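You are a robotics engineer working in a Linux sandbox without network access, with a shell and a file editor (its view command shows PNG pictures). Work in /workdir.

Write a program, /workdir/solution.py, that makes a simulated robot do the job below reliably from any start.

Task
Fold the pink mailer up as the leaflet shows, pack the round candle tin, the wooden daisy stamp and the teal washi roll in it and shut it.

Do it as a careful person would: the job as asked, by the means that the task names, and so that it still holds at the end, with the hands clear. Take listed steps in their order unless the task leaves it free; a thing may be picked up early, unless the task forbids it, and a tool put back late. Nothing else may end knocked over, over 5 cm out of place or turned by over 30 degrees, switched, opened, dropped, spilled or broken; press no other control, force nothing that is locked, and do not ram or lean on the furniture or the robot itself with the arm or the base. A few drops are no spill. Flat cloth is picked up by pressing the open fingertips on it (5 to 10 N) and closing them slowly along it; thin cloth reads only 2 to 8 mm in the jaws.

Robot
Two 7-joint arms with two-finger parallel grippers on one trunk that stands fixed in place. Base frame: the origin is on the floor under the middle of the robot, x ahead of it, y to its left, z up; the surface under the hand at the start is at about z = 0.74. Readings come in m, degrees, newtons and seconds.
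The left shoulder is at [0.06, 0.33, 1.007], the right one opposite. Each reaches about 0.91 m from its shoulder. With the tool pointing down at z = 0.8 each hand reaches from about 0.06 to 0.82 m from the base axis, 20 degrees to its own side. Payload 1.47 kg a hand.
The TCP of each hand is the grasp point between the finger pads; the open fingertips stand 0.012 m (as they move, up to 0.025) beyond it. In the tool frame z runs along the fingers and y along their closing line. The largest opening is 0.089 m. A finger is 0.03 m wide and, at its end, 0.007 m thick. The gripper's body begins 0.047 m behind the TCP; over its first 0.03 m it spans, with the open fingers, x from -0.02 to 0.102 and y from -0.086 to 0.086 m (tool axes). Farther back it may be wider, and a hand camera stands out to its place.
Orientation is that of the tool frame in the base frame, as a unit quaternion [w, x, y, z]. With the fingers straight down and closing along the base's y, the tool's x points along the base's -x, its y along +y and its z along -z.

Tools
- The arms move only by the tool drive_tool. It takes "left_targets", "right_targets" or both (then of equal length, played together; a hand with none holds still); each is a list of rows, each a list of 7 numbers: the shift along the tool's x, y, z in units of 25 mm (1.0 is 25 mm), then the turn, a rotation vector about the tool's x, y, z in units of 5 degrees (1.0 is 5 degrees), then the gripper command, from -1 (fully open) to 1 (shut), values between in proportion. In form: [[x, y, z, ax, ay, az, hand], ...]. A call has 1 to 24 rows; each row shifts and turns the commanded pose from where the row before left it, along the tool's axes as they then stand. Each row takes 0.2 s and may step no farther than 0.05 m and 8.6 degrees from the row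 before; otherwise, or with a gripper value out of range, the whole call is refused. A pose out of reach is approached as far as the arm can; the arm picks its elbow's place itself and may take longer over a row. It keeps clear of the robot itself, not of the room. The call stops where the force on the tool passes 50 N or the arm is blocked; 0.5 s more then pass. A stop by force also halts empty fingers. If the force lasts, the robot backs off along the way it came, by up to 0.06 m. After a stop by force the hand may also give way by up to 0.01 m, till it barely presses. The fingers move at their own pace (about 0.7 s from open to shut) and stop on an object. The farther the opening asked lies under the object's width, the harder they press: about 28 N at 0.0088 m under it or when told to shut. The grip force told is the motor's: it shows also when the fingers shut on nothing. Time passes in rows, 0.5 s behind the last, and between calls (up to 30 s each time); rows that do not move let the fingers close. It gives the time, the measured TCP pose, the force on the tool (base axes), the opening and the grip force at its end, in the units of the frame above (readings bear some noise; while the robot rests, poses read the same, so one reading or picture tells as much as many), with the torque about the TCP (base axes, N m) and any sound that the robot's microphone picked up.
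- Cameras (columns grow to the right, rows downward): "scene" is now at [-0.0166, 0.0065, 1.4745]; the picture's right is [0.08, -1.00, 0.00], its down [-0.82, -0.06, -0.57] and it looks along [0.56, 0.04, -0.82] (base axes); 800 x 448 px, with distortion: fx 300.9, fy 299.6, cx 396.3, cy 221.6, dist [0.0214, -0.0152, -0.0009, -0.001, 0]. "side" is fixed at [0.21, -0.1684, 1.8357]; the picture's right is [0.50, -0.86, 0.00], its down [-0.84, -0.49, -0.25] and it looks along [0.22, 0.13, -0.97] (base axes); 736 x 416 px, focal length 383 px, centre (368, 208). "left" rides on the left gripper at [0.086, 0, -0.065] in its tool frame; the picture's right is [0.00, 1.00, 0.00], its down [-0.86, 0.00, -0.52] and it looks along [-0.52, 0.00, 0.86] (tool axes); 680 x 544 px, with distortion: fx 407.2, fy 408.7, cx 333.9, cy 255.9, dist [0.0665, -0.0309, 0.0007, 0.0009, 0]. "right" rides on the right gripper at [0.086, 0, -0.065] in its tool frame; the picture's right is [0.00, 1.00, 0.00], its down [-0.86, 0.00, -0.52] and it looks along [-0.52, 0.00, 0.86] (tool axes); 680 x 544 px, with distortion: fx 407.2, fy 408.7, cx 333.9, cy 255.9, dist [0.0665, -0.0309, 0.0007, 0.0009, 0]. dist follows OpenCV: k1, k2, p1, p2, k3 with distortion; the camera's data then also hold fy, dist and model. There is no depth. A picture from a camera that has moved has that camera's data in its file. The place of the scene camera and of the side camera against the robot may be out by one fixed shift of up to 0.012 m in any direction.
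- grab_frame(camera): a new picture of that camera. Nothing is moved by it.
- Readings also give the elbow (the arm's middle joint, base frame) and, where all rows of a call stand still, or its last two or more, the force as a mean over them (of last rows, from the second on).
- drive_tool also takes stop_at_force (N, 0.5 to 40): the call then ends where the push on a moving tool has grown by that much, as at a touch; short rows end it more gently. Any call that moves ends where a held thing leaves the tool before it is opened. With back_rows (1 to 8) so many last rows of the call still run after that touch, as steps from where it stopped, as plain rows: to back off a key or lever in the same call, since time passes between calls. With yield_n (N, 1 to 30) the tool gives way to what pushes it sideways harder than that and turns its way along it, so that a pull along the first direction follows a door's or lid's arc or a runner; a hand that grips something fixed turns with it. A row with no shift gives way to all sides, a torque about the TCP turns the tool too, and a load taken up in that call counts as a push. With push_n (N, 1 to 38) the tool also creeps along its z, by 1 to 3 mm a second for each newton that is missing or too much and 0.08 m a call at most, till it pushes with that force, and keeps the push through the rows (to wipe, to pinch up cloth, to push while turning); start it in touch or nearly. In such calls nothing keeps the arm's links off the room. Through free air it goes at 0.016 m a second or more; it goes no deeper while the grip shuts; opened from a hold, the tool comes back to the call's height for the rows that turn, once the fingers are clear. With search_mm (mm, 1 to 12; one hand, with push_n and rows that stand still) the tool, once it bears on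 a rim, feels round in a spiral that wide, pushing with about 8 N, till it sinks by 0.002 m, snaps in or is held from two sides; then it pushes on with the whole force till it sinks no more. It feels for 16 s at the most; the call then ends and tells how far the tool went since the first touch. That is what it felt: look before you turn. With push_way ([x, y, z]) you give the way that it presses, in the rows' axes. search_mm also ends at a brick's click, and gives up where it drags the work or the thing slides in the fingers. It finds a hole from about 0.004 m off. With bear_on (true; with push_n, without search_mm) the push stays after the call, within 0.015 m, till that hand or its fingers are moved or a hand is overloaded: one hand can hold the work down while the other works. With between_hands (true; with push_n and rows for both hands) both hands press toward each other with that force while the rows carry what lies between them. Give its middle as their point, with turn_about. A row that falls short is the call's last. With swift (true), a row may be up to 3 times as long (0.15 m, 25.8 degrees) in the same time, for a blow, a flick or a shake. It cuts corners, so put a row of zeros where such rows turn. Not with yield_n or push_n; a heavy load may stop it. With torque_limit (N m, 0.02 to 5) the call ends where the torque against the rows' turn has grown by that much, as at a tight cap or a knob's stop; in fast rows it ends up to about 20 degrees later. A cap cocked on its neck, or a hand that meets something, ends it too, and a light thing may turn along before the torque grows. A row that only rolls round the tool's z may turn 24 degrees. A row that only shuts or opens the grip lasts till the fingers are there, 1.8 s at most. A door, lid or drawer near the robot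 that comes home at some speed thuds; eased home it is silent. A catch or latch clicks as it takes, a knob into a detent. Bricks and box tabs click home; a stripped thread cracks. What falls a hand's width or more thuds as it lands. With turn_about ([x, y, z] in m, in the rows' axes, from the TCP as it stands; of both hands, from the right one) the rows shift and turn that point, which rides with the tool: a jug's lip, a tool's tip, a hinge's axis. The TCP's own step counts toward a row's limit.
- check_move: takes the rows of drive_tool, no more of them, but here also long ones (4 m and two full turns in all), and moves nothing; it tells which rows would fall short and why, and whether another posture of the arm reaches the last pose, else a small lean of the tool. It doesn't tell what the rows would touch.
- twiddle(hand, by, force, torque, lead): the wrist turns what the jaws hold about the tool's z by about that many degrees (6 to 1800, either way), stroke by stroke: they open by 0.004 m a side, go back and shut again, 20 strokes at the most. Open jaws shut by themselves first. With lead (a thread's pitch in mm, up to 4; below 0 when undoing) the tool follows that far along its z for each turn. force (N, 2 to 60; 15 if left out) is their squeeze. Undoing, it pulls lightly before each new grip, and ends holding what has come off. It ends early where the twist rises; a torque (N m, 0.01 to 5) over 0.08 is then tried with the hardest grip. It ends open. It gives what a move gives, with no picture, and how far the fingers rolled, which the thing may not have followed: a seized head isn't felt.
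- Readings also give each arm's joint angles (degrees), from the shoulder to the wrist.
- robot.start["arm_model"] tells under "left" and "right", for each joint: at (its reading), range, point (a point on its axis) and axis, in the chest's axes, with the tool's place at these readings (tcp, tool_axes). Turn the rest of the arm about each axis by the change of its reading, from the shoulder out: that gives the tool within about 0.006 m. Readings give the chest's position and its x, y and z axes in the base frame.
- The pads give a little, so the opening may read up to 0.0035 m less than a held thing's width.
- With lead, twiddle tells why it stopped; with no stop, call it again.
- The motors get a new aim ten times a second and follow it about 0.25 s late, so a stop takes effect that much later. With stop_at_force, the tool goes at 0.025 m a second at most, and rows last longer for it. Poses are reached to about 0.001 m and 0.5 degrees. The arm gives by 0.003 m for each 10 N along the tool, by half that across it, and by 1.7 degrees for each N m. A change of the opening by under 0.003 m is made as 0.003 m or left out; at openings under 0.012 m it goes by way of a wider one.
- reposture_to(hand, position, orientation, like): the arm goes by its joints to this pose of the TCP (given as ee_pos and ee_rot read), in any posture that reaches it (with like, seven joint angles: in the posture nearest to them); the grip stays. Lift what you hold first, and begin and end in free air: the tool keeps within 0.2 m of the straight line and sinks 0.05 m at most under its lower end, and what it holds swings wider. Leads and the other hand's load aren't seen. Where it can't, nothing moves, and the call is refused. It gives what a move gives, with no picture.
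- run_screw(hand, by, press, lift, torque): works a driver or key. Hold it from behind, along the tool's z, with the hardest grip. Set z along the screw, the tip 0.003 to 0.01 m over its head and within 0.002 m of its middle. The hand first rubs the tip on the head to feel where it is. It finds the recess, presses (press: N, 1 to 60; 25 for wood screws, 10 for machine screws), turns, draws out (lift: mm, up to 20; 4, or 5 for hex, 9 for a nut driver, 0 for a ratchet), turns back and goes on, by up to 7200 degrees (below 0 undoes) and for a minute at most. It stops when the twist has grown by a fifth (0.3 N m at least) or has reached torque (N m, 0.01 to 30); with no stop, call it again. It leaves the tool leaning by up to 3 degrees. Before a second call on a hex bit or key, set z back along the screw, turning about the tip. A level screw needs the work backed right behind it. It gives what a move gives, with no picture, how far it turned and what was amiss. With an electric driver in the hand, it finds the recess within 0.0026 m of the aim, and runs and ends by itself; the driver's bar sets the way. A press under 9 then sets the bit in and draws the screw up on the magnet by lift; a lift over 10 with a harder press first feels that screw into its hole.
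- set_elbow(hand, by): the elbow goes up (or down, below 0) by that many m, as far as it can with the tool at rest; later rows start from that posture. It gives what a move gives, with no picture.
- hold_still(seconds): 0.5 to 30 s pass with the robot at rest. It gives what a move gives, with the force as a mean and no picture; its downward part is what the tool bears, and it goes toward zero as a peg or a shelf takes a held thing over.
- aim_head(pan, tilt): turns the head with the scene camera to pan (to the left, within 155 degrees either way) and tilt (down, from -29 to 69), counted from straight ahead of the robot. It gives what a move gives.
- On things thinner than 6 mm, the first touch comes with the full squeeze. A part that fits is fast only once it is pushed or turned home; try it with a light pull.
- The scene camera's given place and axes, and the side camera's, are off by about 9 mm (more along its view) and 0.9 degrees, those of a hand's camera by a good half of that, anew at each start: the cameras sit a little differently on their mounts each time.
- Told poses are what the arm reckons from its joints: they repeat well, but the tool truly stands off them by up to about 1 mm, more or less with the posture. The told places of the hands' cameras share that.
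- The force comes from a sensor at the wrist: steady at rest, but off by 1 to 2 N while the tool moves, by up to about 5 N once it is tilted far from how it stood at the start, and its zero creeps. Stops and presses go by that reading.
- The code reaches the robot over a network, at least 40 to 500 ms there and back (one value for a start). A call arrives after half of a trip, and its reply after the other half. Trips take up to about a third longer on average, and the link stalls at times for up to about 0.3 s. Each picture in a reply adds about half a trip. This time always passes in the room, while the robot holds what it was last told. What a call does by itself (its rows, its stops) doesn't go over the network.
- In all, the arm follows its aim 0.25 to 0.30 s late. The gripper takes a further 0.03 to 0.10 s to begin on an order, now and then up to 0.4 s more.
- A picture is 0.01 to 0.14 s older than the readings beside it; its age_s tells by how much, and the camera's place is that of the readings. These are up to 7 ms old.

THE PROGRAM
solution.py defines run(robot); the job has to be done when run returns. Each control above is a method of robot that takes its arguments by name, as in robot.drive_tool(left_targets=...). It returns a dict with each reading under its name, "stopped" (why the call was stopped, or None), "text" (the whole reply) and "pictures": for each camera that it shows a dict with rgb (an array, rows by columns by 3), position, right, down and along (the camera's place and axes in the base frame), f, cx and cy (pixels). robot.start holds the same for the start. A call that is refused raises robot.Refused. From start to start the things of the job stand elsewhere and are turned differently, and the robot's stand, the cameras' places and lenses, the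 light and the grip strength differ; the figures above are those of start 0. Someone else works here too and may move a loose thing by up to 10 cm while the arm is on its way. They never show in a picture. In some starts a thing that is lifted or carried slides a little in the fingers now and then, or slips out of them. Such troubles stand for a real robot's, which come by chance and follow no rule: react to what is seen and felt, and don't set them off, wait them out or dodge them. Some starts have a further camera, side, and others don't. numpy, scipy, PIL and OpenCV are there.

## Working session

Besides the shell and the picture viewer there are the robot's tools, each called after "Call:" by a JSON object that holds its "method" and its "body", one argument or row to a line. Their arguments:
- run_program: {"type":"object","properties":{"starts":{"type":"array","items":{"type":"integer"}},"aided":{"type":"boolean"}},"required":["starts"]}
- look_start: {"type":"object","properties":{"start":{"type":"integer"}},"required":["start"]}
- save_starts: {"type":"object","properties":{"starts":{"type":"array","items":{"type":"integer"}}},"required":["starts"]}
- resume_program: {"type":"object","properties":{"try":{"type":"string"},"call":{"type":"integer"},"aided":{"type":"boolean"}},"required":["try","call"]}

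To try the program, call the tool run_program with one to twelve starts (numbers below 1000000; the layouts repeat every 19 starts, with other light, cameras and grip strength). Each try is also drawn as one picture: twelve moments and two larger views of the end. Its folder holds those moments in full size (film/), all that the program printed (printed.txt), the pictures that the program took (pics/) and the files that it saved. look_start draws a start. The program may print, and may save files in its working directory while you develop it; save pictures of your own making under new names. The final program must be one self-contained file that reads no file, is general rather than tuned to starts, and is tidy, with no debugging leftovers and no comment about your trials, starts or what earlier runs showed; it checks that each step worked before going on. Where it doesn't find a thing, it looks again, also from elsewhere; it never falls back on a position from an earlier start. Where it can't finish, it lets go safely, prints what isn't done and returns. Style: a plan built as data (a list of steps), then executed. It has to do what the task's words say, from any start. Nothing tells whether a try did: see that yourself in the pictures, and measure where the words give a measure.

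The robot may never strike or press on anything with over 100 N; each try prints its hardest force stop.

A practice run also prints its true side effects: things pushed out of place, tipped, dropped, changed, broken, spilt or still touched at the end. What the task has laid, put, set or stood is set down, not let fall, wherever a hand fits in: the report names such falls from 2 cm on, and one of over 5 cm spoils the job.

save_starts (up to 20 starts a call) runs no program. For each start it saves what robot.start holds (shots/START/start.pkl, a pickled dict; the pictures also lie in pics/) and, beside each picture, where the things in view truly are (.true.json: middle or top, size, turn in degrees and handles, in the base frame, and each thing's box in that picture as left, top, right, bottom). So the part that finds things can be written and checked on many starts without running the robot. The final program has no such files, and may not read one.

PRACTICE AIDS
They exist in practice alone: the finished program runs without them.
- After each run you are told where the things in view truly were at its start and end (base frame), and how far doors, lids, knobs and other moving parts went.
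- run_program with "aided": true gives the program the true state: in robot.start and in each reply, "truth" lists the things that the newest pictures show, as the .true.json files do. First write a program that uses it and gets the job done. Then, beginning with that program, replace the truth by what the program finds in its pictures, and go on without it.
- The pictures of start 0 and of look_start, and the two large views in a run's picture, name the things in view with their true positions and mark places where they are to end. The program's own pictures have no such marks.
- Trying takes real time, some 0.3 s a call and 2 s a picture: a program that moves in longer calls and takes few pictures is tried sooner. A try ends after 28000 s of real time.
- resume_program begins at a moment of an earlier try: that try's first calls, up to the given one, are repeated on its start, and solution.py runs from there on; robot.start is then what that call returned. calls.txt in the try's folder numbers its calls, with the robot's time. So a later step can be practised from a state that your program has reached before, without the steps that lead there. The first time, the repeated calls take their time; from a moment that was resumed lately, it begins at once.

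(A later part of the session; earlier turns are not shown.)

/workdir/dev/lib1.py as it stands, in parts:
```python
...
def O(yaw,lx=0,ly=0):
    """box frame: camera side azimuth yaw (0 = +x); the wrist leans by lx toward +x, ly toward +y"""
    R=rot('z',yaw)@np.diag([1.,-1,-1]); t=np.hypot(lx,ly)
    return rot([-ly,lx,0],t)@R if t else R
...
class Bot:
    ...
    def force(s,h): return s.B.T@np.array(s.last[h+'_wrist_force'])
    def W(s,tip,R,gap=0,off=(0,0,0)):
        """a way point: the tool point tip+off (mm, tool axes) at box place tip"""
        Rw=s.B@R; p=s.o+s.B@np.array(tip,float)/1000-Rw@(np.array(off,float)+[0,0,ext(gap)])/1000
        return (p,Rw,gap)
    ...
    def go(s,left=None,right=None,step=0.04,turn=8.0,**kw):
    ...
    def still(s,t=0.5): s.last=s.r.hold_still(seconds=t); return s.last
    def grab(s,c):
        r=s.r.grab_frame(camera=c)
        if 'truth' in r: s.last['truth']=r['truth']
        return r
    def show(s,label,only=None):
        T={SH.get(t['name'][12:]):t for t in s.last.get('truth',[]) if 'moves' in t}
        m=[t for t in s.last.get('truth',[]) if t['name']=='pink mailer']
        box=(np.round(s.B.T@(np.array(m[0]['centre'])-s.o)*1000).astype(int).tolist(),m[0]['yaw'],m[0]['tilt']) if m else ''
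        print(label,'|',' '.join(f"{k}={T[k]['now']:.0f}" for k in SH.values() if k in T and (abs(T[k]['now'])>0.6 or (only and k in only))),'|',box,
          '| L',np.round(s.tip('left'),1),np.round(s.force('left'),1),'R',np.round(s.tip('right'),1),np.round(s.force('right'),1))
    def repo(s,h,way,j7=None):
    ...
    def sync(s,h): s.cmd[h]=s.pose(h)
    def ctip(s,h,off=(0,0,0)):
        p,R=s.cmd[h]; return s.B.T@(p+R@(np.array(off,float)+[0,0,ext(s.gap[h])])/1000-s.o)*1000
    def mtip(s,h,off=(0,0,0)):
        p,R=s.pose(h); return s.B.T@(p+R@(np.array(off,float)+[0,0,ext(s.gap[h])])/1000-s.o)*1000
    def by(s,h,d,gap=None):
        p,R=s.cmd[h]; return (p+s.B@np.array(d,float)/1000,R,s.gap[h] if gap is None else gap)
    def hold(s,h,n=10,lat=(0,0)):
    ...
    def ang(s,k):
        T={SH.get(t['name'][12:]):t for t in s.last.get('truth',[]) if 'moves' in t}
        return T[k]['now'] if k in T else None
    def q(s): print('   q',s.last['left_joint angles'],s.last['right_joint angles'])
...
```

Call:
{"method": "run_program", "body": {
  "starts": [10],
  "aided": true
}}

```text
start 10: the program ran to its end; ended at 29 s after 14 calls; force stops 0; side effects: wj mailer is still touched; picture: runs/012_start10/film.png
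truly, at the start (base frame, m): pink mailer middle [0.484, -0.014, 0.741], turned -90.0 degrees; round candle tin middle [0.559, -0.463, 0.751], turned 125.0 degrees; pink mailer inside top [0.488, -0.014, 0.743], turned -90.0 degrees; wooden daisy stamp middle [0.558, 0.318, 0.749], turned 98.0 degrees; washi roll middle [0.74, -0.199, 0.748], turned 161.0 degrees; pink mailer left outer wall middle [0.483, 0.114, 0.741], turned to -0.0 degrees (shut 90.0, open 0.0); pink mailer left wall top middle [0.483, 0.146, 0.741], turned to 0.0 degrees (shut 90.0, open 0.0); pink mailer left front ear middle [0.399, 0.106, 0.741], turned to -0.0 degrees (shut 90.0, open 0.0); pink mailer left inner wall middle [0.483, 0.178, 0.741], turned to 0.0 degrees (shut 90.0, open 0.0); pink mailer right inner wall middle [0.485, -0.205, 0.741], turned to 0.0 degrees (shut 90.0, open 0.0); washi roll middle [0.47, 0.26, 0.748], turned 0.0 degrees; pink mailer left back ear middle [0.567, 0.106, 0.741], turned to 0.0 degrees (shut 90.0, open 0.0); pink mailer right wall top middle [0.484, -0.174, 0.741], turned to 0.0 degrees (shut 90.0, open 0.0); pink mailer right front ear middle [0.4, -0.134, 0.741], turned to -0.0 degrees (shut 90.0, open 0.0); pink mailer front wall middle [0.399, -0.014, 0.741], turned to 0.0 degrees (shut 90.0, open 0.0); pink mailer right outer wall middle [0.484, -0.141, 0.741], turned to -0.0 degrees (shut 90.0, open 0.0)
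truly, at the end (base frame, m): pink mailer middle [0.485, -0.014, 0.741], turned -89.0 degrees; round candle tin middle [0.559, -0.463, 0.751], turned 125.0 degrees; pink mailer inside top [0.489, -0.014, 0.743], turned -89.0 degrees; wooden daisy stamp middle [0.558, 0.318, 0.749], turned 98.0 degrees; washi roll middle [0.74, -0.199, 0.748], turned 161.0 degrees; pink mailer front wall middle [0.399, -0.015, 0.742], turned to 1.1 degrees (shut 90.0, open 0.0); pink mailer back wall middle [0.57, -0.013, 0.742], turned to 0.0 degrees (shut 90.0, open 0.0); pink mailer right front ear middle [0.402, -0.135, 0.742], turned to 0.0 degrees (shut 90.0, open 0.0); pink mailer left back ear middle [0.568, 0.107, 0.742], turned to 0.0 degrees (shut 90.0, open 0.0); pink mailer left outer wall middle [0.483, 0.114, 0.742], turned to 0.0 degrees (shut 90.0, open 0.0); pink mailer lid middle [0.654, -0.012, 0.742], turned to -0.0 degrees (shut 90.0, open 0.0); pink mailer right back ear middle [0.57, -0.133, 0.742], turned to 0.0 degrees (shut 90.0, open 0.0); pink mailer right outer wall middle [0.486, -0.141, 0.742], turned to 0.0 degrees (shut 90.0, open 0.0); pink mailer left front ear middle [0.399, 0.105, 0.742], turned to 0.0 degrees (shut 90.0, open 0.0); pink mailer left wall top middle [0.483, 0.146, 0.742], turned to -0.0 degrees (shut 90.0, open 0.0); pink mailer left lid wing middle [0.654, 0.096, 0.742], turned to 0.0 degrees (shut 90.0, open 0.0)
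truly, parts that move: pink mailer left outer wall turns from 90 (shut) to 0 (open) degrees: -0 at the start, -0 to -0 on the way, 0 at the end; pink mailer left wall top turns from 90 (shut) to 0 (open) degrees: 0 at the start, 0 to 0 on the way, -0 at the end; pink mailer left front ear turns from 90 (shut) to 0 (open) degrees: -0 at the start, -0 to -0 on the way, 0 at the end; pink mailer left inner wall turns from 90 (shut) to 0 (open) degrees: 0 at the start, 0 to 0 on the way, 0 at the end; pink mailer right inner wall turns from 90 (shut) to 0 (open) degrees: 0 at the start, 0 to 0 on the way, 0 at the end; pink mailer left back ear turns from 90 (shut) to 0 (open) degrees: 0 at the start, 0 to 0 on the way, 0 at the end; pink mailer right wall top turns from 90 (shut) to 0 (open) degrees: 0 at the start, 0 to 0 on the way, 0 at the end; pink mailer right front ear turns from 90 (shut) to 0 (open) degrees: -0 at the start, -0 to -0 on the way, 0 at the end
repo left [ 30.   2.  -0. 106.   0.  71. 120.] [38.3, 2.2, -8.5, 106.6, 0.2, 71.2, 119.6] None
repo right [ 26.  -4.  -4. 114.  -0.  70.  22.] [29.4, -4.3, -7.8, 113.9, -0.5, 70.3, 21.7] None
   hold [-0.9 -1.8 29.3]
hold |  | ([0, 0, 1], -90.0, 0) | L [-5.1 35.1 10. ] [ 0.9  3.1 30.2] R [  25.4 -135.5    5.6] [-0.1 -0.1  0. ]
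pre |  | ([0, 0, 1], -90.0, 0) | L [-5.  35.2 10. ] [ 0.9  3.4 29.9] R [  25.3 -130.2    0.5] [-0.2 -9.5  3. ]
a3 | F=1 | ([0, 0, 1], -90.0, 0) | L [-5.  35.3 10. ] [ 1.   3.5 29.9] R [  25.2 -129.9    2. ] [-1.5 -9.4 -0.5]
a6 | F=3 | ([0, 1, 1], -89.0, 0) | L [-5.2 35.5 10. ] [ 1.4  5.  29.3] R [  26.2 -129.1    5.2] [-0.  -9.1 -0.2]
a10 | F=1 | ([0, 1, 1], -89.0, 0) | L [-5.2 35.5 10. ] [ 1.5  4.9 29.4] R [  25.5 -102.1   11.5] [-0.1 -0.2  0. ]
```

```bash
cd /workdir; cat $(ls -d runs/* | tail -1)/printed.txt | cut -c1-200 | head -22
```

```text
repo left [ 30.   2.  -0. 106.   0.  71. 120.] [38.3, 2.2, -8.5, 106.6, 0.2, 71.2, 119.6] None
repo right [ 26.  -4.  -4. 114.  -0.  70.  22.] [29.4, -4.3, -7.8, 113.9, -0.5, 70.3, 21.7] None
   hold [-0.9 -1.8 29.3]
hold |  | ([0, 0, 1], -90.0, 0) | L [-5.1 35.1 10. ] [ 0.9  3.1 30.2] R [  25.4 -135.5    5.6] [-0.1 -0.1  0. ]
pre |  | ([0, 0, 1], -90.0, 0) | L [-5.  35.2 10. ] [ 0.9  3.4 29.9] R [  25.3 -130.2    0.5] [-0.2 -9.5  3. ]
a3 | F=1 | ([0, 0, 1], -90.0, 0) | L [-5.  35.3 10. ] [ 1.   3.5 29.9] R [  25.2 -129.9    2. ] [-1.5 -9.4 -0.5]
a6 | F=3 | ([0, 1, 1], -89.0, 0) | L [-5.2 35.5 10. ] [ 1.4  5.  29.3] R [  26.2 -129.1    5.2] [-0.  -9.1 -0.2]
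a10 | F=1 | ([0, 1, 1], -89.0, 0) | L [-5.2 35.5 10. ] [ 1.5  4.9 29.4] R [  25.5 -102.1   11.5] [-0.1 -0.2  0. ]
```

```bash
cd /workdir; cat dev/lib1.py > solution.py; cat >> solution.py <<'E'
r1=lambda v:np.round(v,1)
def run(robot):
    b=Bot(robot); W=b.W
    b.repo('left',W((-100,0,250),O(180)))
    b.repo('right',W((150,0,250),O(90)))
    RR=O(90); off=(15,0,0); X=25
    b.go(left=[W((-5,35,60),O(180,-30,15))],right=[W((X,-119,60),RR,0,off)])
    b.go(left=[W((-5,35,18),O(180,-30,15))],right=[W((X,-119,5),RR,0,off)])
    b.hold('left',30,(0,-4)); b.show('hold'); b.grab('right')
    def log(l): print(l,'F',b.ang('F'),'cmd',r1(b.ctip('right',off)),r1(b.mtip('right',off)),r1(b.force('right')),b.last['time'])
    for name,steps in (('slow',[1]*8),('fast',[8,4,4])):
        b.go(right=[b.by('right',(0,-15,5))]); b.sync('right')
        b.go(right=[W((X,-119,5),RR,0,off),W((X,-119,0.5),RR,0,off)])
        b.go(right=[W((X,-108,0.5),RR,0,off)],step=0.001); log(name)
        for i,s in enumerate(steps):
            b.go(right=[b.by('right',(0,s*0.2,s))],step=0.004); log(s)
            if i==2 and s==1: b.still(5); log('wait')
    b.grab('right')
E
```

```text
(no output)
```

Call:
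{"method": "run_program", "body": {
  "starts": [10],
  "aided": true
}}

```text
start 10: the program ran to its end; ended at 47 s after 27 calls; force stops 0; side effects: wj mailer is still touched; picture: runs/013_start10/film.png
truly, at the start (base frame, m): pink mailer middle [0.484, -0.014, 0.741], turned -90.0 degrees; round candle tin middle [0.559, -0.463, 0.751], turned 125.0 degrees; pink mailer inside top [0.488, -0.014, 0.743], turned -90.0 degrees; wooden daisy stamp middle [0.558, 0.318, 0.749], turned 98.0 degrees; washi roll middle [0.74, -0.199, 0.748], turned 161.0 degrees; pink mailer left outer wall middle [0.483, 0.114, 0.741], turned to -0.0 degrees (shut 90.0, open 0.0); pink mailer left wall top middle [0.483, 0.146, 0.741], turned to 0.0 degrees (shut 90.0, open 0.0); pink mailer left front ear middle [0.399, 0.106, 0.741], turned to -0.0 degrees (shut 90.0, open 0.0); pink mailer left inner wall middle [0.483, 0.178, 0.741], turned to 0.0 degrees (shut 90.0, open 0.0); pink mailer right inner wall middle [0.485, -0.205, 0.741], turned to 0.0 degrees (shut 90.0, open 0.0); washi roll middle [0.47, 0.26, 0.748], turned 0.0 degrees; pink mailer left back ear middle [0.567, 0.106, 0.741], turned to 0.0 degrees (shut 90.0, open 0.0); pink mailer right wall top middle [0.484, -0.174, 0.741], turned to 0.0 degrees (shut 90.0, open 0.0); pink mailer right front ear middle [0.4, -0.134, 0.741], turned to -0.0 degrees (shut 90.0, open 0.0); pink mailer front wall middle [0.399, -0.014, 0.741], turned to 0.0 degrees (shut 90.0, open 0.0); pink mailer right outer wall middle [0.484, -0.141, 0.741], turned to -0.0 degrees (shut 90.0, open 0.0)
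truly, at the end (base frame, m): pink mailer middle [0.485, -0.014, 0.741], turned -89.0 degrees; round candle tin middle [0.559, -0.463, 0.751], turned 125.0 degrees; pink mailer inside top [0.489, -0.014, 0.743], turned -89.0 degrees; wooden daisy stamp middle [0.558, 0.318, 0.749], turned 98.0 degrees; washi roll middle [0.74, -0.199, 0.748], turned 161.0 degrees; pink mailer back wall middle [0.571, -0.013, 0.742], turned to 0.0 degrees (shut 90.0, open 0.0); pink mailer front wall middle [0.4, -0.015, 0.742], turned to 0.1 degrees (shut 90.0, open 0.0); pink mailer right front ear middle [0.403, -0.135, 0.742], turned to 0.0 degrees (shut 90.0, open 0.0); pink mailer left back ear middle [0.568, 0.107, 0.742], turned to 0.0 degrees (shut 90.0, open 0.0); pink mailer left outer wall middle [0.484, 0.114, 0.742], turned to 0.0 degrees (shut 90.0, open 0.0); pink mailer lid middle [0.655, -0.011, 0.742], turned to -0.0 degrees (shut 90.0, open 0.0); pink mailer right back ear middle [0.571, -0.133, 0.742], turned to 0.0 degrees (shut 90.0, open 0.0); pink mailer left wall top middle [0.483, 0.146, 0.742], turned to -0.0 degrees (shut 90.0, open 0.0); pink mailer left front ear middle [0.4, 0.105, 0.742], turned to 0.0 degrees (shut 90.0, open 0.0); pink mailer right outer wall middle [0.487, -0.141, 0.742], turned to 0.0 degrees (shut 90.0, open 0.0); pink mailer left lid wing middle [0.654, 0.097, 0.742], turned to 0.0 degrees (shut 90.0, open 0.0)
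truly, parts that move: pink mailer left outer wall turns from 90 (shut) to 0 (open) degrees: -0 at the start, -0 to -0 on the way, 0 at the end; pink mailer left wall top turns from 90 (shut) to 0 (open) degrees: 0 at the start, 0 to 0 on the way, -0 at the end; pink mailer left front ear turns from 90 (shut) to 0 (open) degrees: -0 at the start, -0 to -0 on the way, 0 at the end; pink mailer left inner wall turns from 90 (shut) to 0 (open) degrees: 0 at the start, 0 to 0 on the way, 0 at the end; pink mailer right inner wall turns from 90 (shut) to 0 (open) degrees: 0 at the start, 0 to 0 on the way, 0 at the end; pink mailer left back ear turns from 90 (shut) to 0 (open) degrees: 0 at the start, 0 to 0 on the way, 0 at the end; pink mailer right wall top turns from 90 (shut) to 0 (open) degrees: 0 at the start, 0 to 0 on the way, 0 at the end; pink mailer right front ear turns from 90 (shut) to 0 (open) degrees: -0 at the start, -0 to -0 on the way, 0 at the end
repo left [ 30.   2.  -0. 106.   0.  71. 120.] [38.4, 2.1, -8.6, 106.7, 0.2, 71.1, 119.7] None
repo right [ 26.  -4.  -4. 114.  -0.  70.  22.] [29.9, -4.5, -8.3, 113.9, -0.7, 70.4, 22.1] None
   hold [-1.2 -0.7 30.8]
hold |  | ([0, 0, 1], -90.0, 0) | L [-4.8 35.2  9.5] [ 1.   3.2 30.2] R [  24.8 -135.2    4.6] [-0.  -0.2  0. ]
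slow F -0.0 cmd [  25.  -108.     0.5] [  24.7 -115.1    0.3] [  1.6 -12.7   5.8] 24.6
1 F -0.0 cmd [  25.  -107.8    1.5] [  24.8 -115.     0.3] [  0.6 -11.9   3.2] 25.6
1 F -0.0 cmd [  25.  -107.6    2.5] [  24.7 -115.     0.4] [  0.2 -12.9   1.8] 26.5
1 F 0.1 cmd [  25.  -107.4    3.5] [  24.9 -114.8    0.4] [ -0.1 -11.8  -0.5] 27.4
wait F 0.1 cmd [  25.  -107.4    3.5] [  25.4 -114.5    0.7] [  0.1 -11.4  -0.2] 33.1
1 F 1.5 cmd [  25.  -107.2    4.5] [  25.3 -114.5    2.2] [ -0.8 -10.4  -0.5] 34.0
1 F 1.7 cmd [  25.  -107.     5.5] [  25.4 -114.4    2.4] [ -0.8 -10.5  -0.6] 35.0
1 F 2.7 cmd [  25.  -106.8    6.5] [  25.8 -113.5    3.4] [ -0.  -10.7  -0.8] 35.9
1 F 3.6 cmd [  25.  -106.6    7.5] [  25.8 -113.6    4.2] [  0.8 -10.3  -0.9] 36.8
1 F 4.5 cmd [  25.  -106.4    8.5] [  25.7 -113.3    5. ] [  0.7 -10.3  -1. ] 37.8
fast F -0.0 cmd [  25.  -108.     0.5] [  24.4 -113.6   -0.3] [-1.1 -9.4  1.3] 42.7
8 F 5.4 cmd [  25.  -106.4    8.5] [  24.5 -113.3    5.1] [ -0.3 -10.3  -1. ] 44.0
4 F 10.0 cmd [  25.  -105.6   12.5] [  24.3 -112.5    9.9] [-0.8 -9.1 -2.1] 45.2
4 F 0.1 cmd [  25.  -104.8   16.5] [  23.7 -104.5   17.6] [-1.3  1.5  0.8] 46.3
```

```bash
cd /workdir; cat dev/lib1.py > solution.py; cat >> solution.py <<'E'
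r1=lambda v:np.round(v,1)
def run(robot):
    b=Bot(robot); W=b.W
    b.repo('left',W((-100,0,250),O(180)))
    b.repo('right',W((150,0,250),O(90)))
    RR=O(90); off=(15,0,0); X=35
    b.go(left=[W((-15,35,60),O(180,-35,15))],right=[W((X,-119,60),RR,0,off)])
    b.go(left=[W((-15,35,20),O(180,-35,15))],right=[W((X,-119,5),RR,0,off)])
    b.hold('left',30,(0,-4)); b.show('hold'); b.grab('right')
    def log(l): print(l,'F',b.ang('F'),'cmd',r1(b.ctip('right',off)),r1(b.mtip('right',off)),r1(b.force('right')),r1(b.force('left')))
    b.go(right=[W((X,-119,0.5),RR,0,off)])
    b.go(right=[W((X,-110,1.0),RR,0,off)],step=0.001); log('in')
    b.go(right=[W((X,-110,6),RR,0,off)],step=0.002); log('up')
    b.go(right=[W((X,-118,4),RR,0,off)],step=0.001); log('out')
    b.go(right=[W((X,-118,0),RR,0,off)],step=0.001); log('down')
    b.go(right=[W((X,-109,1.2),RR,0,off)],step=0.001); log('in')
    L=57.5; hy=-56.5
    def P(a,pre,dz,lean):
        c,s=np.cos(np.radians(a)),np.sin(np.radians(a))
        return W((X,hy-L*c+pre-1.5*s,1.5+L*s-dz),O(90,0,-lean),0,off)
    for a in (4,7,10,13,16,20,25,30,40,50,60,70,80,90):
        lean=min(25,np.degrees(np.arcsin(min(1,(L*np.sin(np.radians(a))-3)/32))))
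        b.go(right=[P(a,np.interp(a,[0,20,50],[6,6,4]),np.interp(a,[0,50,80],[0,0,10]),lean)],step=0.003,turn=3); log(f'a{a}')
        if a>5 and b.ang('F')<2: return
    b.grab('right'); RR=O(90,0,-25)
    for y in (-58,-64,-70,-76,-82,-88,-100):
        b.go(right=[W((X,y,45 if y>-85 else 35),RR,0,off)],step=0.004); log('back')
    b.still(5); log('wait')
    for y,z in ((-45,45),(-35,40),(-25,32)):
        b.go(right=[W((X,-100,25),RR,0,off),W((X,-62,45),RR,0,off),W((X,y,z),RR,0,off)],step=0.005); log('over')
        b.go(right=[W((X,-60,48),RR,0,off),W((X,-100,40),RR,0,off)],step=0.005); log('back')
    b.still(20); log('wait'); b.grab('right'); b.q()
E
```

```text
(no output)
```

Call:
{"method": "run_program", "body": {
  "starts": [10],
  "aided": true
}}

```text
start 10: the program ran to its end; ended at 37 s after 19 calls; force stops 0; side effects: wj mailer is still touched; picture: runs/014_start10/film.png
truly, at the start (base frame, m): pink mailer middle [0.484, -0.014, 0.741], turned -90.0 degrees; round candle tin middle [0.559, -0.463, 0.751], turned 125.0 degrees; pink mailer inside top [0.488, -0.014, 0.743], turned -90.0 degrees; wooden daisy stamp middle [0.558, 0.318, 0.749], turned 98.0 degrees; washi roll middle [0.74, -0.199, 0.748], turned 161.0 degrees; pink mailer left outer wall middle [0.483, 0.114, 0.741], turned to -0.0 degrees (shut 90.0, open 0.0); pink mailer left wall top middle [0.483, 0.146, 0.741], turned to 0.0 degrees (shut 90.0, open 0.0); pink mailer left front ear middle [0.399, 0.106, 0.741], turned to -0.0 degrees (shut 90.0, open 0.0); pink mailer left inner wall middle [0.483, 0.178, 0.741], turned to 0.0 degrees (shut 90.0, open 0.0); pink mailer right inner wall middle [0.485, -0.205, 0.741], turned to 0.0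 degrees (shut 90.0, open 0.0); washi roll middle [0.47, 0.26, 0.748], turned 0.0 degrees; pink mailer left back ear middle [0.567, 0.106, 0.741], turned to 0.0 degrees (shut 90.0, open 0.0); pink mailer right wall top middle [0.484, -0.174, 0.741], turned to 0.0 degrees (shut 90.0, open 0.0); pink mailer right front ear middle [0.4, -0.134, 0.741], turned to -0.0 degrees (shut 90.0, open 0.0); pink mailer front wall middle [0.399, -0.014, 0.741], turned to 0.0 degrees (shut 90.0, open 0.0); pink mailer right outer wall middle [0.484, -0.141, 0.741], turned to -0.0 degrees (shut 90.0, open 0.0)
truly, at the end (base frame, m): pink mailer middle [0.485, -0.014, 0.741], turned -89.0 degrees; round candle tin middle [0.559, -0.463, 0.751], turned 125.0 degrees; pink mailer inside top [0.489, -0.014, 0.743], turned -89.0 degrees; wooden daisy stamp middle [0.558, 0.318, 0.749], turned 98.0 degrees; washi roll middle [0.74, -0.199, 0.748], turned 161.0 degrees; pink mailer back wall middle [0.571, -0.012, 0.742], turned to 0.0 degrees (shut 90.0, open 0.0); pink mailer front wall middle [0.4, -0.015, 0.742], turned to 0.0 degrees (shut 90.0, open 0.0); pink mailer right front ear middle [0.403, -0.135, 0.742], turned to 0.0 degrees (shut 90.0, open 0.0); pink mailer left back ear middle [0.567, 0.107, 0.742], turned to 0.0 degrees (shut 90.0, open 0.0); pink mailer left outer wall middle [0.483, 0.114, 0.742], turned to 0.0 degrees (shut 90.0, open 0.0); pink mailer lid middle [0.655, -0.011, 0.742], turned to -0.0 degrees (shut 90.0, open 0.0); pink mailer left wall top middle [0.483, 0.146, 0.742], turned to -0.0 degrees (shut 90.0, open 0.0); pink mailer left lid wing middle [0.654, 0.097, 0.742], turned to 0.0 degrees (shut 90.0, open 0.0); pink mailer left front ear middle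 [0.399, 0.105, 0.742], turned to 0.0 degrees (shut 90.0, open 0.0); pink mailer right back ear middle [0.572, -0.132, 0.742], turned to 0.0 degrees (shut 90.0, open 0.0); pink mailer right outer wall middle [0.488, -0.141, 0.742], turned to 0.0 degrees (shut 90.0, open 0.0)
truly, parts that move: pink mailer left outer wall turns from 90 (shut) to 0 (open) degrees: -0 at the start, -0 to -0 on the way, 0 at the end; pink mailer left wall top turns from 90 (shut) to 0 (open) degrees: 0 at the start, 0 to 0 on the way, -0 at the end; pink mailer left front ear turns from 90 (shut) to 0 (open) degrees: -0 at the start, -0 to -0 on the way, 0 at the end; pink mailer left inner wall turns from 90 (shut) to 0 (open) degrees: 0 at the start, 0 to 0 on the way, 0 at the end; pink mailer right inner wall turns from 90 (shut) to 0 (open) degrees: 0 at the start, 0 to 0 on the way, 0 at the end; pink mailer left back ear turns from 90 (shut) to 0 (open) degrees: 0 at the start, 0 to 0 on the way, 0 at the end; pink mailer right wall top turns from 90 (shut) to 0 (open) degrees: 0 at the start, 0 to 0 on the way, 0 at the end; pink mailer right front ear turns from 90 (shut) to 0 (open) degrees: -0 at the start, -0 to -0 on the way, 0 at the end
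repo left [ 30.   2.  -0. 106.   0.  71. 120.] [38.4, 2.1, -8.6, 106.7, 0.2, 71.1, 119.7] None
repo right [ 26.  -4.  -4. 114.  -0.  70.  22.] [29.9, -4.5, -8.3, 113.9, -0.7, 70.4, 22.1] None
   hold [-1.4 -1.8 30.5]
hold |  | ([0, 0, 1], -90.0, 0) | L [-14.2  34.4  10.7] [ 2.6  4.3 30.4] R [  34.7 -135.4    4.8] [-0.  -0.2 -0.1]
in F -0.0 cmd [  35. -110.    1.] [  35.5 -115.3    0.3] [ 1.  -6.9  2.8] [ 2.5  4.5 30.3]
up F 3.8 cmd [  35. -110.    6.] [  35.4 -114.9    4.1] [-0.1 -4.9 -1.3] [ 2.4  4.5 30.2]
out F 1.1 cmd [  35. -118.    4.] [  34.4 -119.     4.7] [ 0.2 -0.   0.1] [ 2.5  4.2 30.3]
down F 1.1 cmd [  35. -118.    0.] [  34.8 -119.8    0.6] [-0.1 -0.2 -0.3] [ 2.4  4.2 30.4]
in F -0.0 cmd [  35.  -109.     1.2] [  35.1 -114.9    0.2] [-1.  -7.6  0.6] [ 2.4  4.3 30.2]
a4 F 2.9 cmd [  35.  -108.     5.5] [  35.6 -114.2    3.2] [-0.9 -8.5 -0.7] [ 2.   4.5 30.6]
a7 F 5.8 cmd [  35.  -107.8    8.5] [  36.  -113.2    6.2] [-0.2 -6.1 -1.4] [ 1.9  4.9 30. ]
a10 F 8.6 cmd [  35.  -107.4   11.5] [  36.3 -112.6    9.6] [ 0.2 -5.9 -1.9] [ 1.9  4.7 30. ]
a13 F 10.0 cmd [  35.  -106.9   14.4] [  36.  -112.1   11.6] [ 0.7 -6.4 -2.1] [ 1.7  4.7 30.2]
a16 F 0.0 cmd [  35.  -106.2   17.3] [  35.1 -107.8   17.9] [-0.1 -0.4  0. ] [ 1.6  4.6 30. ]
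```

```bash
cd /workdir; cat $(ls -d runs/* | tail -1)/printed.txt | cut -c1-200 | head -22
```

```text
repo left [ 30.   2.  -0. 106.   0.  71. 120.] [38.4, 2.1, -8.6, 106.7, 0.2, 71.1, 119.7] None
repo right [ 26.  -4.  -4. 114.  -0.  70.  22.] [29.9, -4.5, -8.3, 113.9, -0.7, 70.4, 22.1] None
   hold [-1.4 -1.8 30.5]
hold |  | ([0, 0, 1], -90.0, 0) | L [-14.2  34.4  10.7] [ 2.6  4.3 30.4] R [  34.7 -135.4    4.8] [-0.  -0.2 -0.1]
in F -0.0 cmd [  35. -110.    1.] [  35.5 -115.3    0.3] [ 1.  -6.9  2.8] [ 2.5  4.5 30.3]
up F 3.8 cmd [  35. -110.    6.] [  35.4 -114.9    4.1] [-0.1 -4.9 -1.3] [ 2.4  4.5 30.2]
out F 1.1 cmd [  35. -118.    4.] [  34.4 -119.     4.7] [ 0.2 -0.   0.1] [ 2.5  4.2 30.3]
down F 1.1 cmd [  35. -118.    0.] [  34.8 -119.8    0.6] [-0.1 -0.2 -0.3] [ 2.4  4.2 30.4]
in F -0.0 cmd [  35.  -109.     1.2] [  35.1 -114.9    0.2] [-1.  -7.6  0.6] [ 2.4  4.3 30.2]
a4 F 2.9 cmd [  35.  -108.     5.5] [  35.6 -114.2    3.2] [-0.9 -8.5 -0.7] [ 2.   4.5 30.6]
a7 F 5.8 cmd [  35.  -107.8    8.5] [  36.  -113.2    6.2] [-0.2 -6.1 -1.4] [ 1.9  4.9 30. ]
a10 F 8.6 cmd [  35.  -107.4   11.5] [  36.3 -112.6    9.6] [ 0.2 -5.9 -1.9] [ 1.9  4.7 30. ]
a13 F 10.0 cmd [  35.  -106.9   14.4] [  36.  -112.1   11.6] [ 0.7 -6.4 -2.1] [ 1.7  4.7 30.2]
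a16 F 0.0 cmd [  35.  -106.2   17.3] [  35.1 -107.8   17.9] [-0.1 -0.4  0. ] [ 1.6  4.6 30. ]
```

```bash
cd /workdir; cat dev/lib1.py; ls runs; ls dev v | head -80
```

```text
import numpy as np, cv2, pickle, json
from scipy.spatial.transform import Rotation as Rot
np.set_printoptions(suppress=True,linewidth=200)
def q2R(q): return Rot.from_quat([q[1],q[2],q[3],q[0]]).as_matrix()
def R2q(R):
    q=Rot.from_matrix(R).as_quat(); return [float(v) for v in (q[3],q[0],q[1],q[2])]
def rot(axis,deg):
    a={'x':[1,0,0],'y':[0,1,0],'z':[0,0,1]}.get(axis,None) if isinstance(axis,str) else axis
    a=np.array(a,float); return Rot.from_rotvec(a/np.linalg.norm(a)*np.radians(deg)).as_matrix()
DOWN=np.diag([-1.,1,-1])
def ext(gap): return np.interp(gap,[0,10,22,44,67,89],[24.4,25.1,25.3,23.9,19.5,12.7])
def gcmd(gap): return float(np.clip(1-2*gap/88.7,-1,1))
def O(yaw,lx=0,ly=0):
    """box frame: camera side azimuth yaw (0 = +x); the wrist leans by lx toward +x, ly toward +y"""
    R=rot('z',yaw)@np.diag([1.,-1,-1]); t=np.hypot(lx,ly)
    return rot([-ly,lx,0],t)@R if t else R
SH={'front wall':'F','back wall':'B','left front ear':'eLF','right front ear':'eRF','left back ear':'eLB','right back ear':'eRB','left outer wall':'oL','right outer wall':'oR','left wall top':'tL','right wall top':'tR','left inner wall':'iL','right inner wall':'iR','lid':'lid','left lid wing':'wL','right lid wing':'wR','tuck flap':'tuck'}
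class Bot:
    def __init__(s,robot):
        s.r=robot; s.last=robot.start
        s.gap={h:(0 if s.last[h+'_finger_gap']<0.004 else 1000*s.last[h+'_finger_gap']) for h in ('left','right')}
        s.setbox(); s.cmd={h:s.pose(h) for h in s.gap}
    def setbox(s,c=None,yaw=None):
        if c is None:
            t=[t for t in s.last.get('truth',[]) if t['name']=='pink mailer']
            if not t: return
            c=t[0]['centre']; yaw=t[0]['yaw']
        s.o=np.array([c[0],c[1],0.74]); s.B=rot('z',yaw)
    def pose(s,h): return np.array(s.last[h+'_ee_pos']),q2R(s.last[h+'_ee_rot'])
    def tip(s,h):
        p,R=s.pose(h); return s.B.T@(p+R[:,2]*ext(s.last[h+'_finger_gap']*1000)/1000-s.o)*1000
    def ori(s,h): return s.B.T@s.pose(h)[1]
    def force(s,h): return s.B.T@np.array(s.last[h+'_wrist_force'])
    def W(s,tip,R,gap=0,off=(0,0,0)):
        """a way point: the tool point tip+off (mm, tool axes) at box place tip"""
        Rw=s.B@R; p=s.o+s.B@np.array(tip,float)/1000-Rw@(np.array(off,float)+[0,0,ext(gap)])/1000
        return (p,Rw,gap)
    def nrows(s,a,b,step,turn):
        return max(1,int(np.ceil(max(np.linalg.norm(b[0]-a[0])/step,np.degrees(np.linalg.norm(Rot.from_matrix(a[1].T@b[1]).as_rotvec()))/turn)-1e-6)))
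    def go(s,left=None,right=None,step=0.04,turn=8.0,**kw):
        W={h:w for h,w in (('left',left),('right',right)) if w}
        cur={h:s.cmd[h] for h in W}; rows={h:[] for h in W}; path={h:[s.cmd[h]] for h in W}
        for k in range(max(len(w) for w in W.values())):
            tg={h:W[h][min(k,len(W[h])-1)] for h in W}
            n=max(s.nrows(cur[h],tg[h],step,turn) for h in W)
            for h in W:
                p,R=cur[h][:2]; p1,R1,g=tg[h]; rv=Rot.from_matrix(R.T@R1).as_rotvec(); d=(p1-p)/n
                for i in range(n):
                    rows[h].append([float(v) for v in [*(R.T@d/0.025),*(np.degrees(rv)/n/5),gcmd(g)]])
                    R=R@Rot.from_rotvec(rv/n).as_matrix(); path[h].append((p+d*(i+1),R))
                cur[h]=(p1,R1); s.gap[h]=g
        N=len(next(iter(rows.values())))
        for i in range(0,N,24):
            s.last=s.r.drive_tool(**{h+'_targets':rows[h][i:i+24] for h in W},**kw)
            st=s.last['stopped']
            for h in W:
                s.cmd[h]=path[h][min(N,i+24)]
                if st and "row's line" in st:
                    pm,Rm=s.pose(h); best=None
                    for a,c in zip(path[h][i:i+24],path[h][i+1:i+25]):
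                        d=c[0]-a[0]; f=np.clip((pm-a[0])@d/max(d@d,1e-12),0,1); e=np.linalg.norm(a[0]+f*d-pm)
                        if best is None or e<best[0]: best=(e,a[0]+f*d,a[1]@Rot.from_rotvec(f*Rot.from_matrix(a[1].T@c[1]).as_rotvec()).as_matrix())
                    s.cmd[h]=best[1:]
                elif st: s.cmd[h]=s.pose(h)
                elif 'push_n' in kw:
                    pm,Rm=s.pose(h); w=s.cmd[h][1]@np.array(kw.get('push_way',[0,0,1.]))
                    s.cmd[h]=(s.cmd[h][0]+w*((pm-s.cmd[h][0])@w+kw['push_n']*0.00025),s.cmd[h][1])
            if s.last['stopped']:
                if 'as much as was asked' not in s.last['stopped']: print('STOP',s.last['stopped'][:200])
                break
        for l in s.last['text'].split('\n'):
            if 'sound' in l or 'heard' in l or 'click' in l: print('   >>',l[:200])
        return s.last
    def one(s,h,ways,**kw): return s.go(**{h:ways},**kw)
    def still(s,t=0.5): s.last=s.r.hold_still(seconds=t); return s.last
    def grab(s,c):
        r=s.r.grab_frame(camera=c)
        if 'truth' in r: s.last['truth']=r['truth']
        return r
    def show(s,label,only=None):
        T={SH.get(t['name'][12:]):t for t in s.last.get('truth',[]) if 'moves' in t}
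        m=[t for t in s.last.get('truth',[]) if t['name']=='pink mailer']
        box=(np.round(s.B.T@(np.array(m[0]['centre'])-s.o)*1000).astype(int).tolist(),m[0]['yaw'],m[0]['tilt']) if m else ''
        print(label,'|',' '.join(f"{k}={T[k]['now']:.0f}" for k in SH.values() if k in T and (abs(T[k]['now'])>0.6 or (only and k in only))),'|',box,
          '| L',np.round(s.tip('left'),1),np.round(s.force('left'),1),'R',np.round(s.tip('right'),1),np.round(s.force('right'),1))
    def repo(s,h,way,j7=None):
        A=Arm(s.r.start if 'arm_model' in s.r.start else s.st,h); best=None
        for j in ((-120,0,120) if j7 is None else (j7,)):
            home=np.array([30,15,0,100,0,70,j]); q,e=A.ik(way[0],way[1],home,0.3,home)
            c=e*1e3+abs(q[6])/175
            if best is None or c<best[0]: best=(c,q,e)
        s.last=s.r.reposture_to(hand=h,position=[float(v) for v in way[0]],orientation=R2q(way[1]),like=[float(v) for v in best[1]])
        s.cmd[h]=s.pose(h)
        print('repo',h,np.round(best[1]),s.last[h+'_joint angles'],s.last['stopped'])
    def sync(s,h): s.cmd[h]=s.pose(h)
    def ctip(s,h,off=(0,0,0)):
        p,R=s.cmd[h]; return s.B.T@(p+R@(np.array(off,float)+[0,0,ext(s.gap[h])])/1000-s.o)*1000
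    def mtip(s,h,off=(0,0,0)):
        p,R=s.pose(h); return s.B.T@(p+R@(np.array(off,float)+[0,0,ext(s.gap[h])])/1000-s.o)*1000
    def by(s,h,d,gap=None):
        p,R=s.cmd[h]; return (p+s.B@np.array(d,float)/1000,R,s.gap[h] if gap is None else gap)
    def hold(s,h,n=10,lat=(0,0)):
        s.sync(h); f0=s.force(h)
        s.one(h,[s.by(h,(0,0,-20))],step=0.002,stop_at_force=3)
        way=[float(v) for v in s.cmd[h][1].T@[0,0,-1.]]
        p=s.pose(h)[0]; u=s.B.T@(np.array([0.06,0.33 if h=='left' else -0.33,p[2]])-p); u/=np.linalg.norm(u)
        d=u*n*0.22+np.r_[lat,0]*0.4+[0,0,-n*0.3]
        s.one(h,[s.by(h,d)]+[s.by(h,d)]*3,step=0.003,push_n=n,push_way=way)
        f=s.force(h)-f0; d=np.r_[(f[:2]+lat)*0.55,0]; print('   hold',np.round(f,1))
        s.one(h,[s.by(h,d)]*4,push_n=n,bear_on=True,push_way=way)
    def ang(s,k):
        T={SH.get(t['name'][12:]):t for t in s.last.get('truth',[]) if 'moves' in t}
        return T[k]['now'] if k in T else None
    def q(s): print('   q',s.last['left_joint angles'],s.last['right_joint angles'])
class Arm:
    """Forward and inverse kinematics from robot.start['arm_model'] (base frame)."""
    def __init__(s,start,h):
        m=start['arm_model'][h]; c=np.array(start['chest position']); A=np.array(start['chest axes']).T
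        s.at=np.array(m['at']); s.lo,s.hi=np.array(m['range']).T
        s.pt=np.array(m['point'])@A.T+c; ax=np.array(m['axis'])@A.T; s.ax=ax/np.linalg.norm(ax,axis=1)[:,None]
        s.tcp=A@np.array(m['tcp'])+c; u,_,v=np.linalg.svd(A@np.array(m['tool_axes']).T); s.R0=u@v
        s.K=np.array([[[0,-z,y],[z,0,-x],[-y,x,0]] for x,y,z in s.ax]); s.K2=s.K@s.K
        s.side=1 if h=='left' else -1
    def fk(s,q):
        d=np.radians(np.array(q)-s.at); Rs=np.eye(3)+np.sin(d)[:,None,None]*s.K+(1-np.cos(d))[:,None,None]*s.K2
        R=np.eye(3); t=np.zeros(3); P=np.empty((7,3)); X=np.empty((7,3))
        for i in range(7):
            P[i]=R@s.pt[i]+t; X[i]=R@s.ax[i]; R=R@Rs[i]; t=P[i]-R@s.pt[i]
        return R@s.tcp+t,R@s.R0,P,X
    def ik(s,p,R,q0,pull=0.0,home=None,n=60):
        q=np.array(q0,float)
        for it in range(n):
            pc,Rc,P,X=s.fk(q)
            e=np.r_[p-pc,0.3*Rot.from_matrix(R@Rc.T).as_rotvec()]
            J=np.vstack([np.cross(X,pc-P).T,0.3*X.T]); Jp=J.T@np.linalg.inv(J@J.T+1e-4*np.eye(6))
            dq=Jp@e
            if pull and it<n-8:
                g=np.radians(home-q)*np.array([1,1,1,0.3,0.5,0.3,0.1]); dq+=pull*(g-Jp@(J@g))
            elif np.abs(e).max()<1e-4: break
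            dq*=min(1,0.35/np.abs(dq).max()); q=np.clip(q+np.degrees(dq),s.lo+1,s.hi-1)
        pc,Rc,_,_=s.fk(q)
        return q,np.linalg.norm(np.r_[p-pc,0.3*Rot.from_matrix(R@Rc.T).as_rotvec()])
002_start0
003_start10
004_start10
005_start10
006_start10
007_start10
008_start10
009_start10
010_start10
011_start10
012_start10
013_start10
014_start10
dev:
cam.py
k1.py
kin.py
lib0.py
lib1.py
mont.py
ov.py
r1.py
r2.py

v:
a.png
b.png
ov0.png
ov1.png
ov2.png
ov3.png
```

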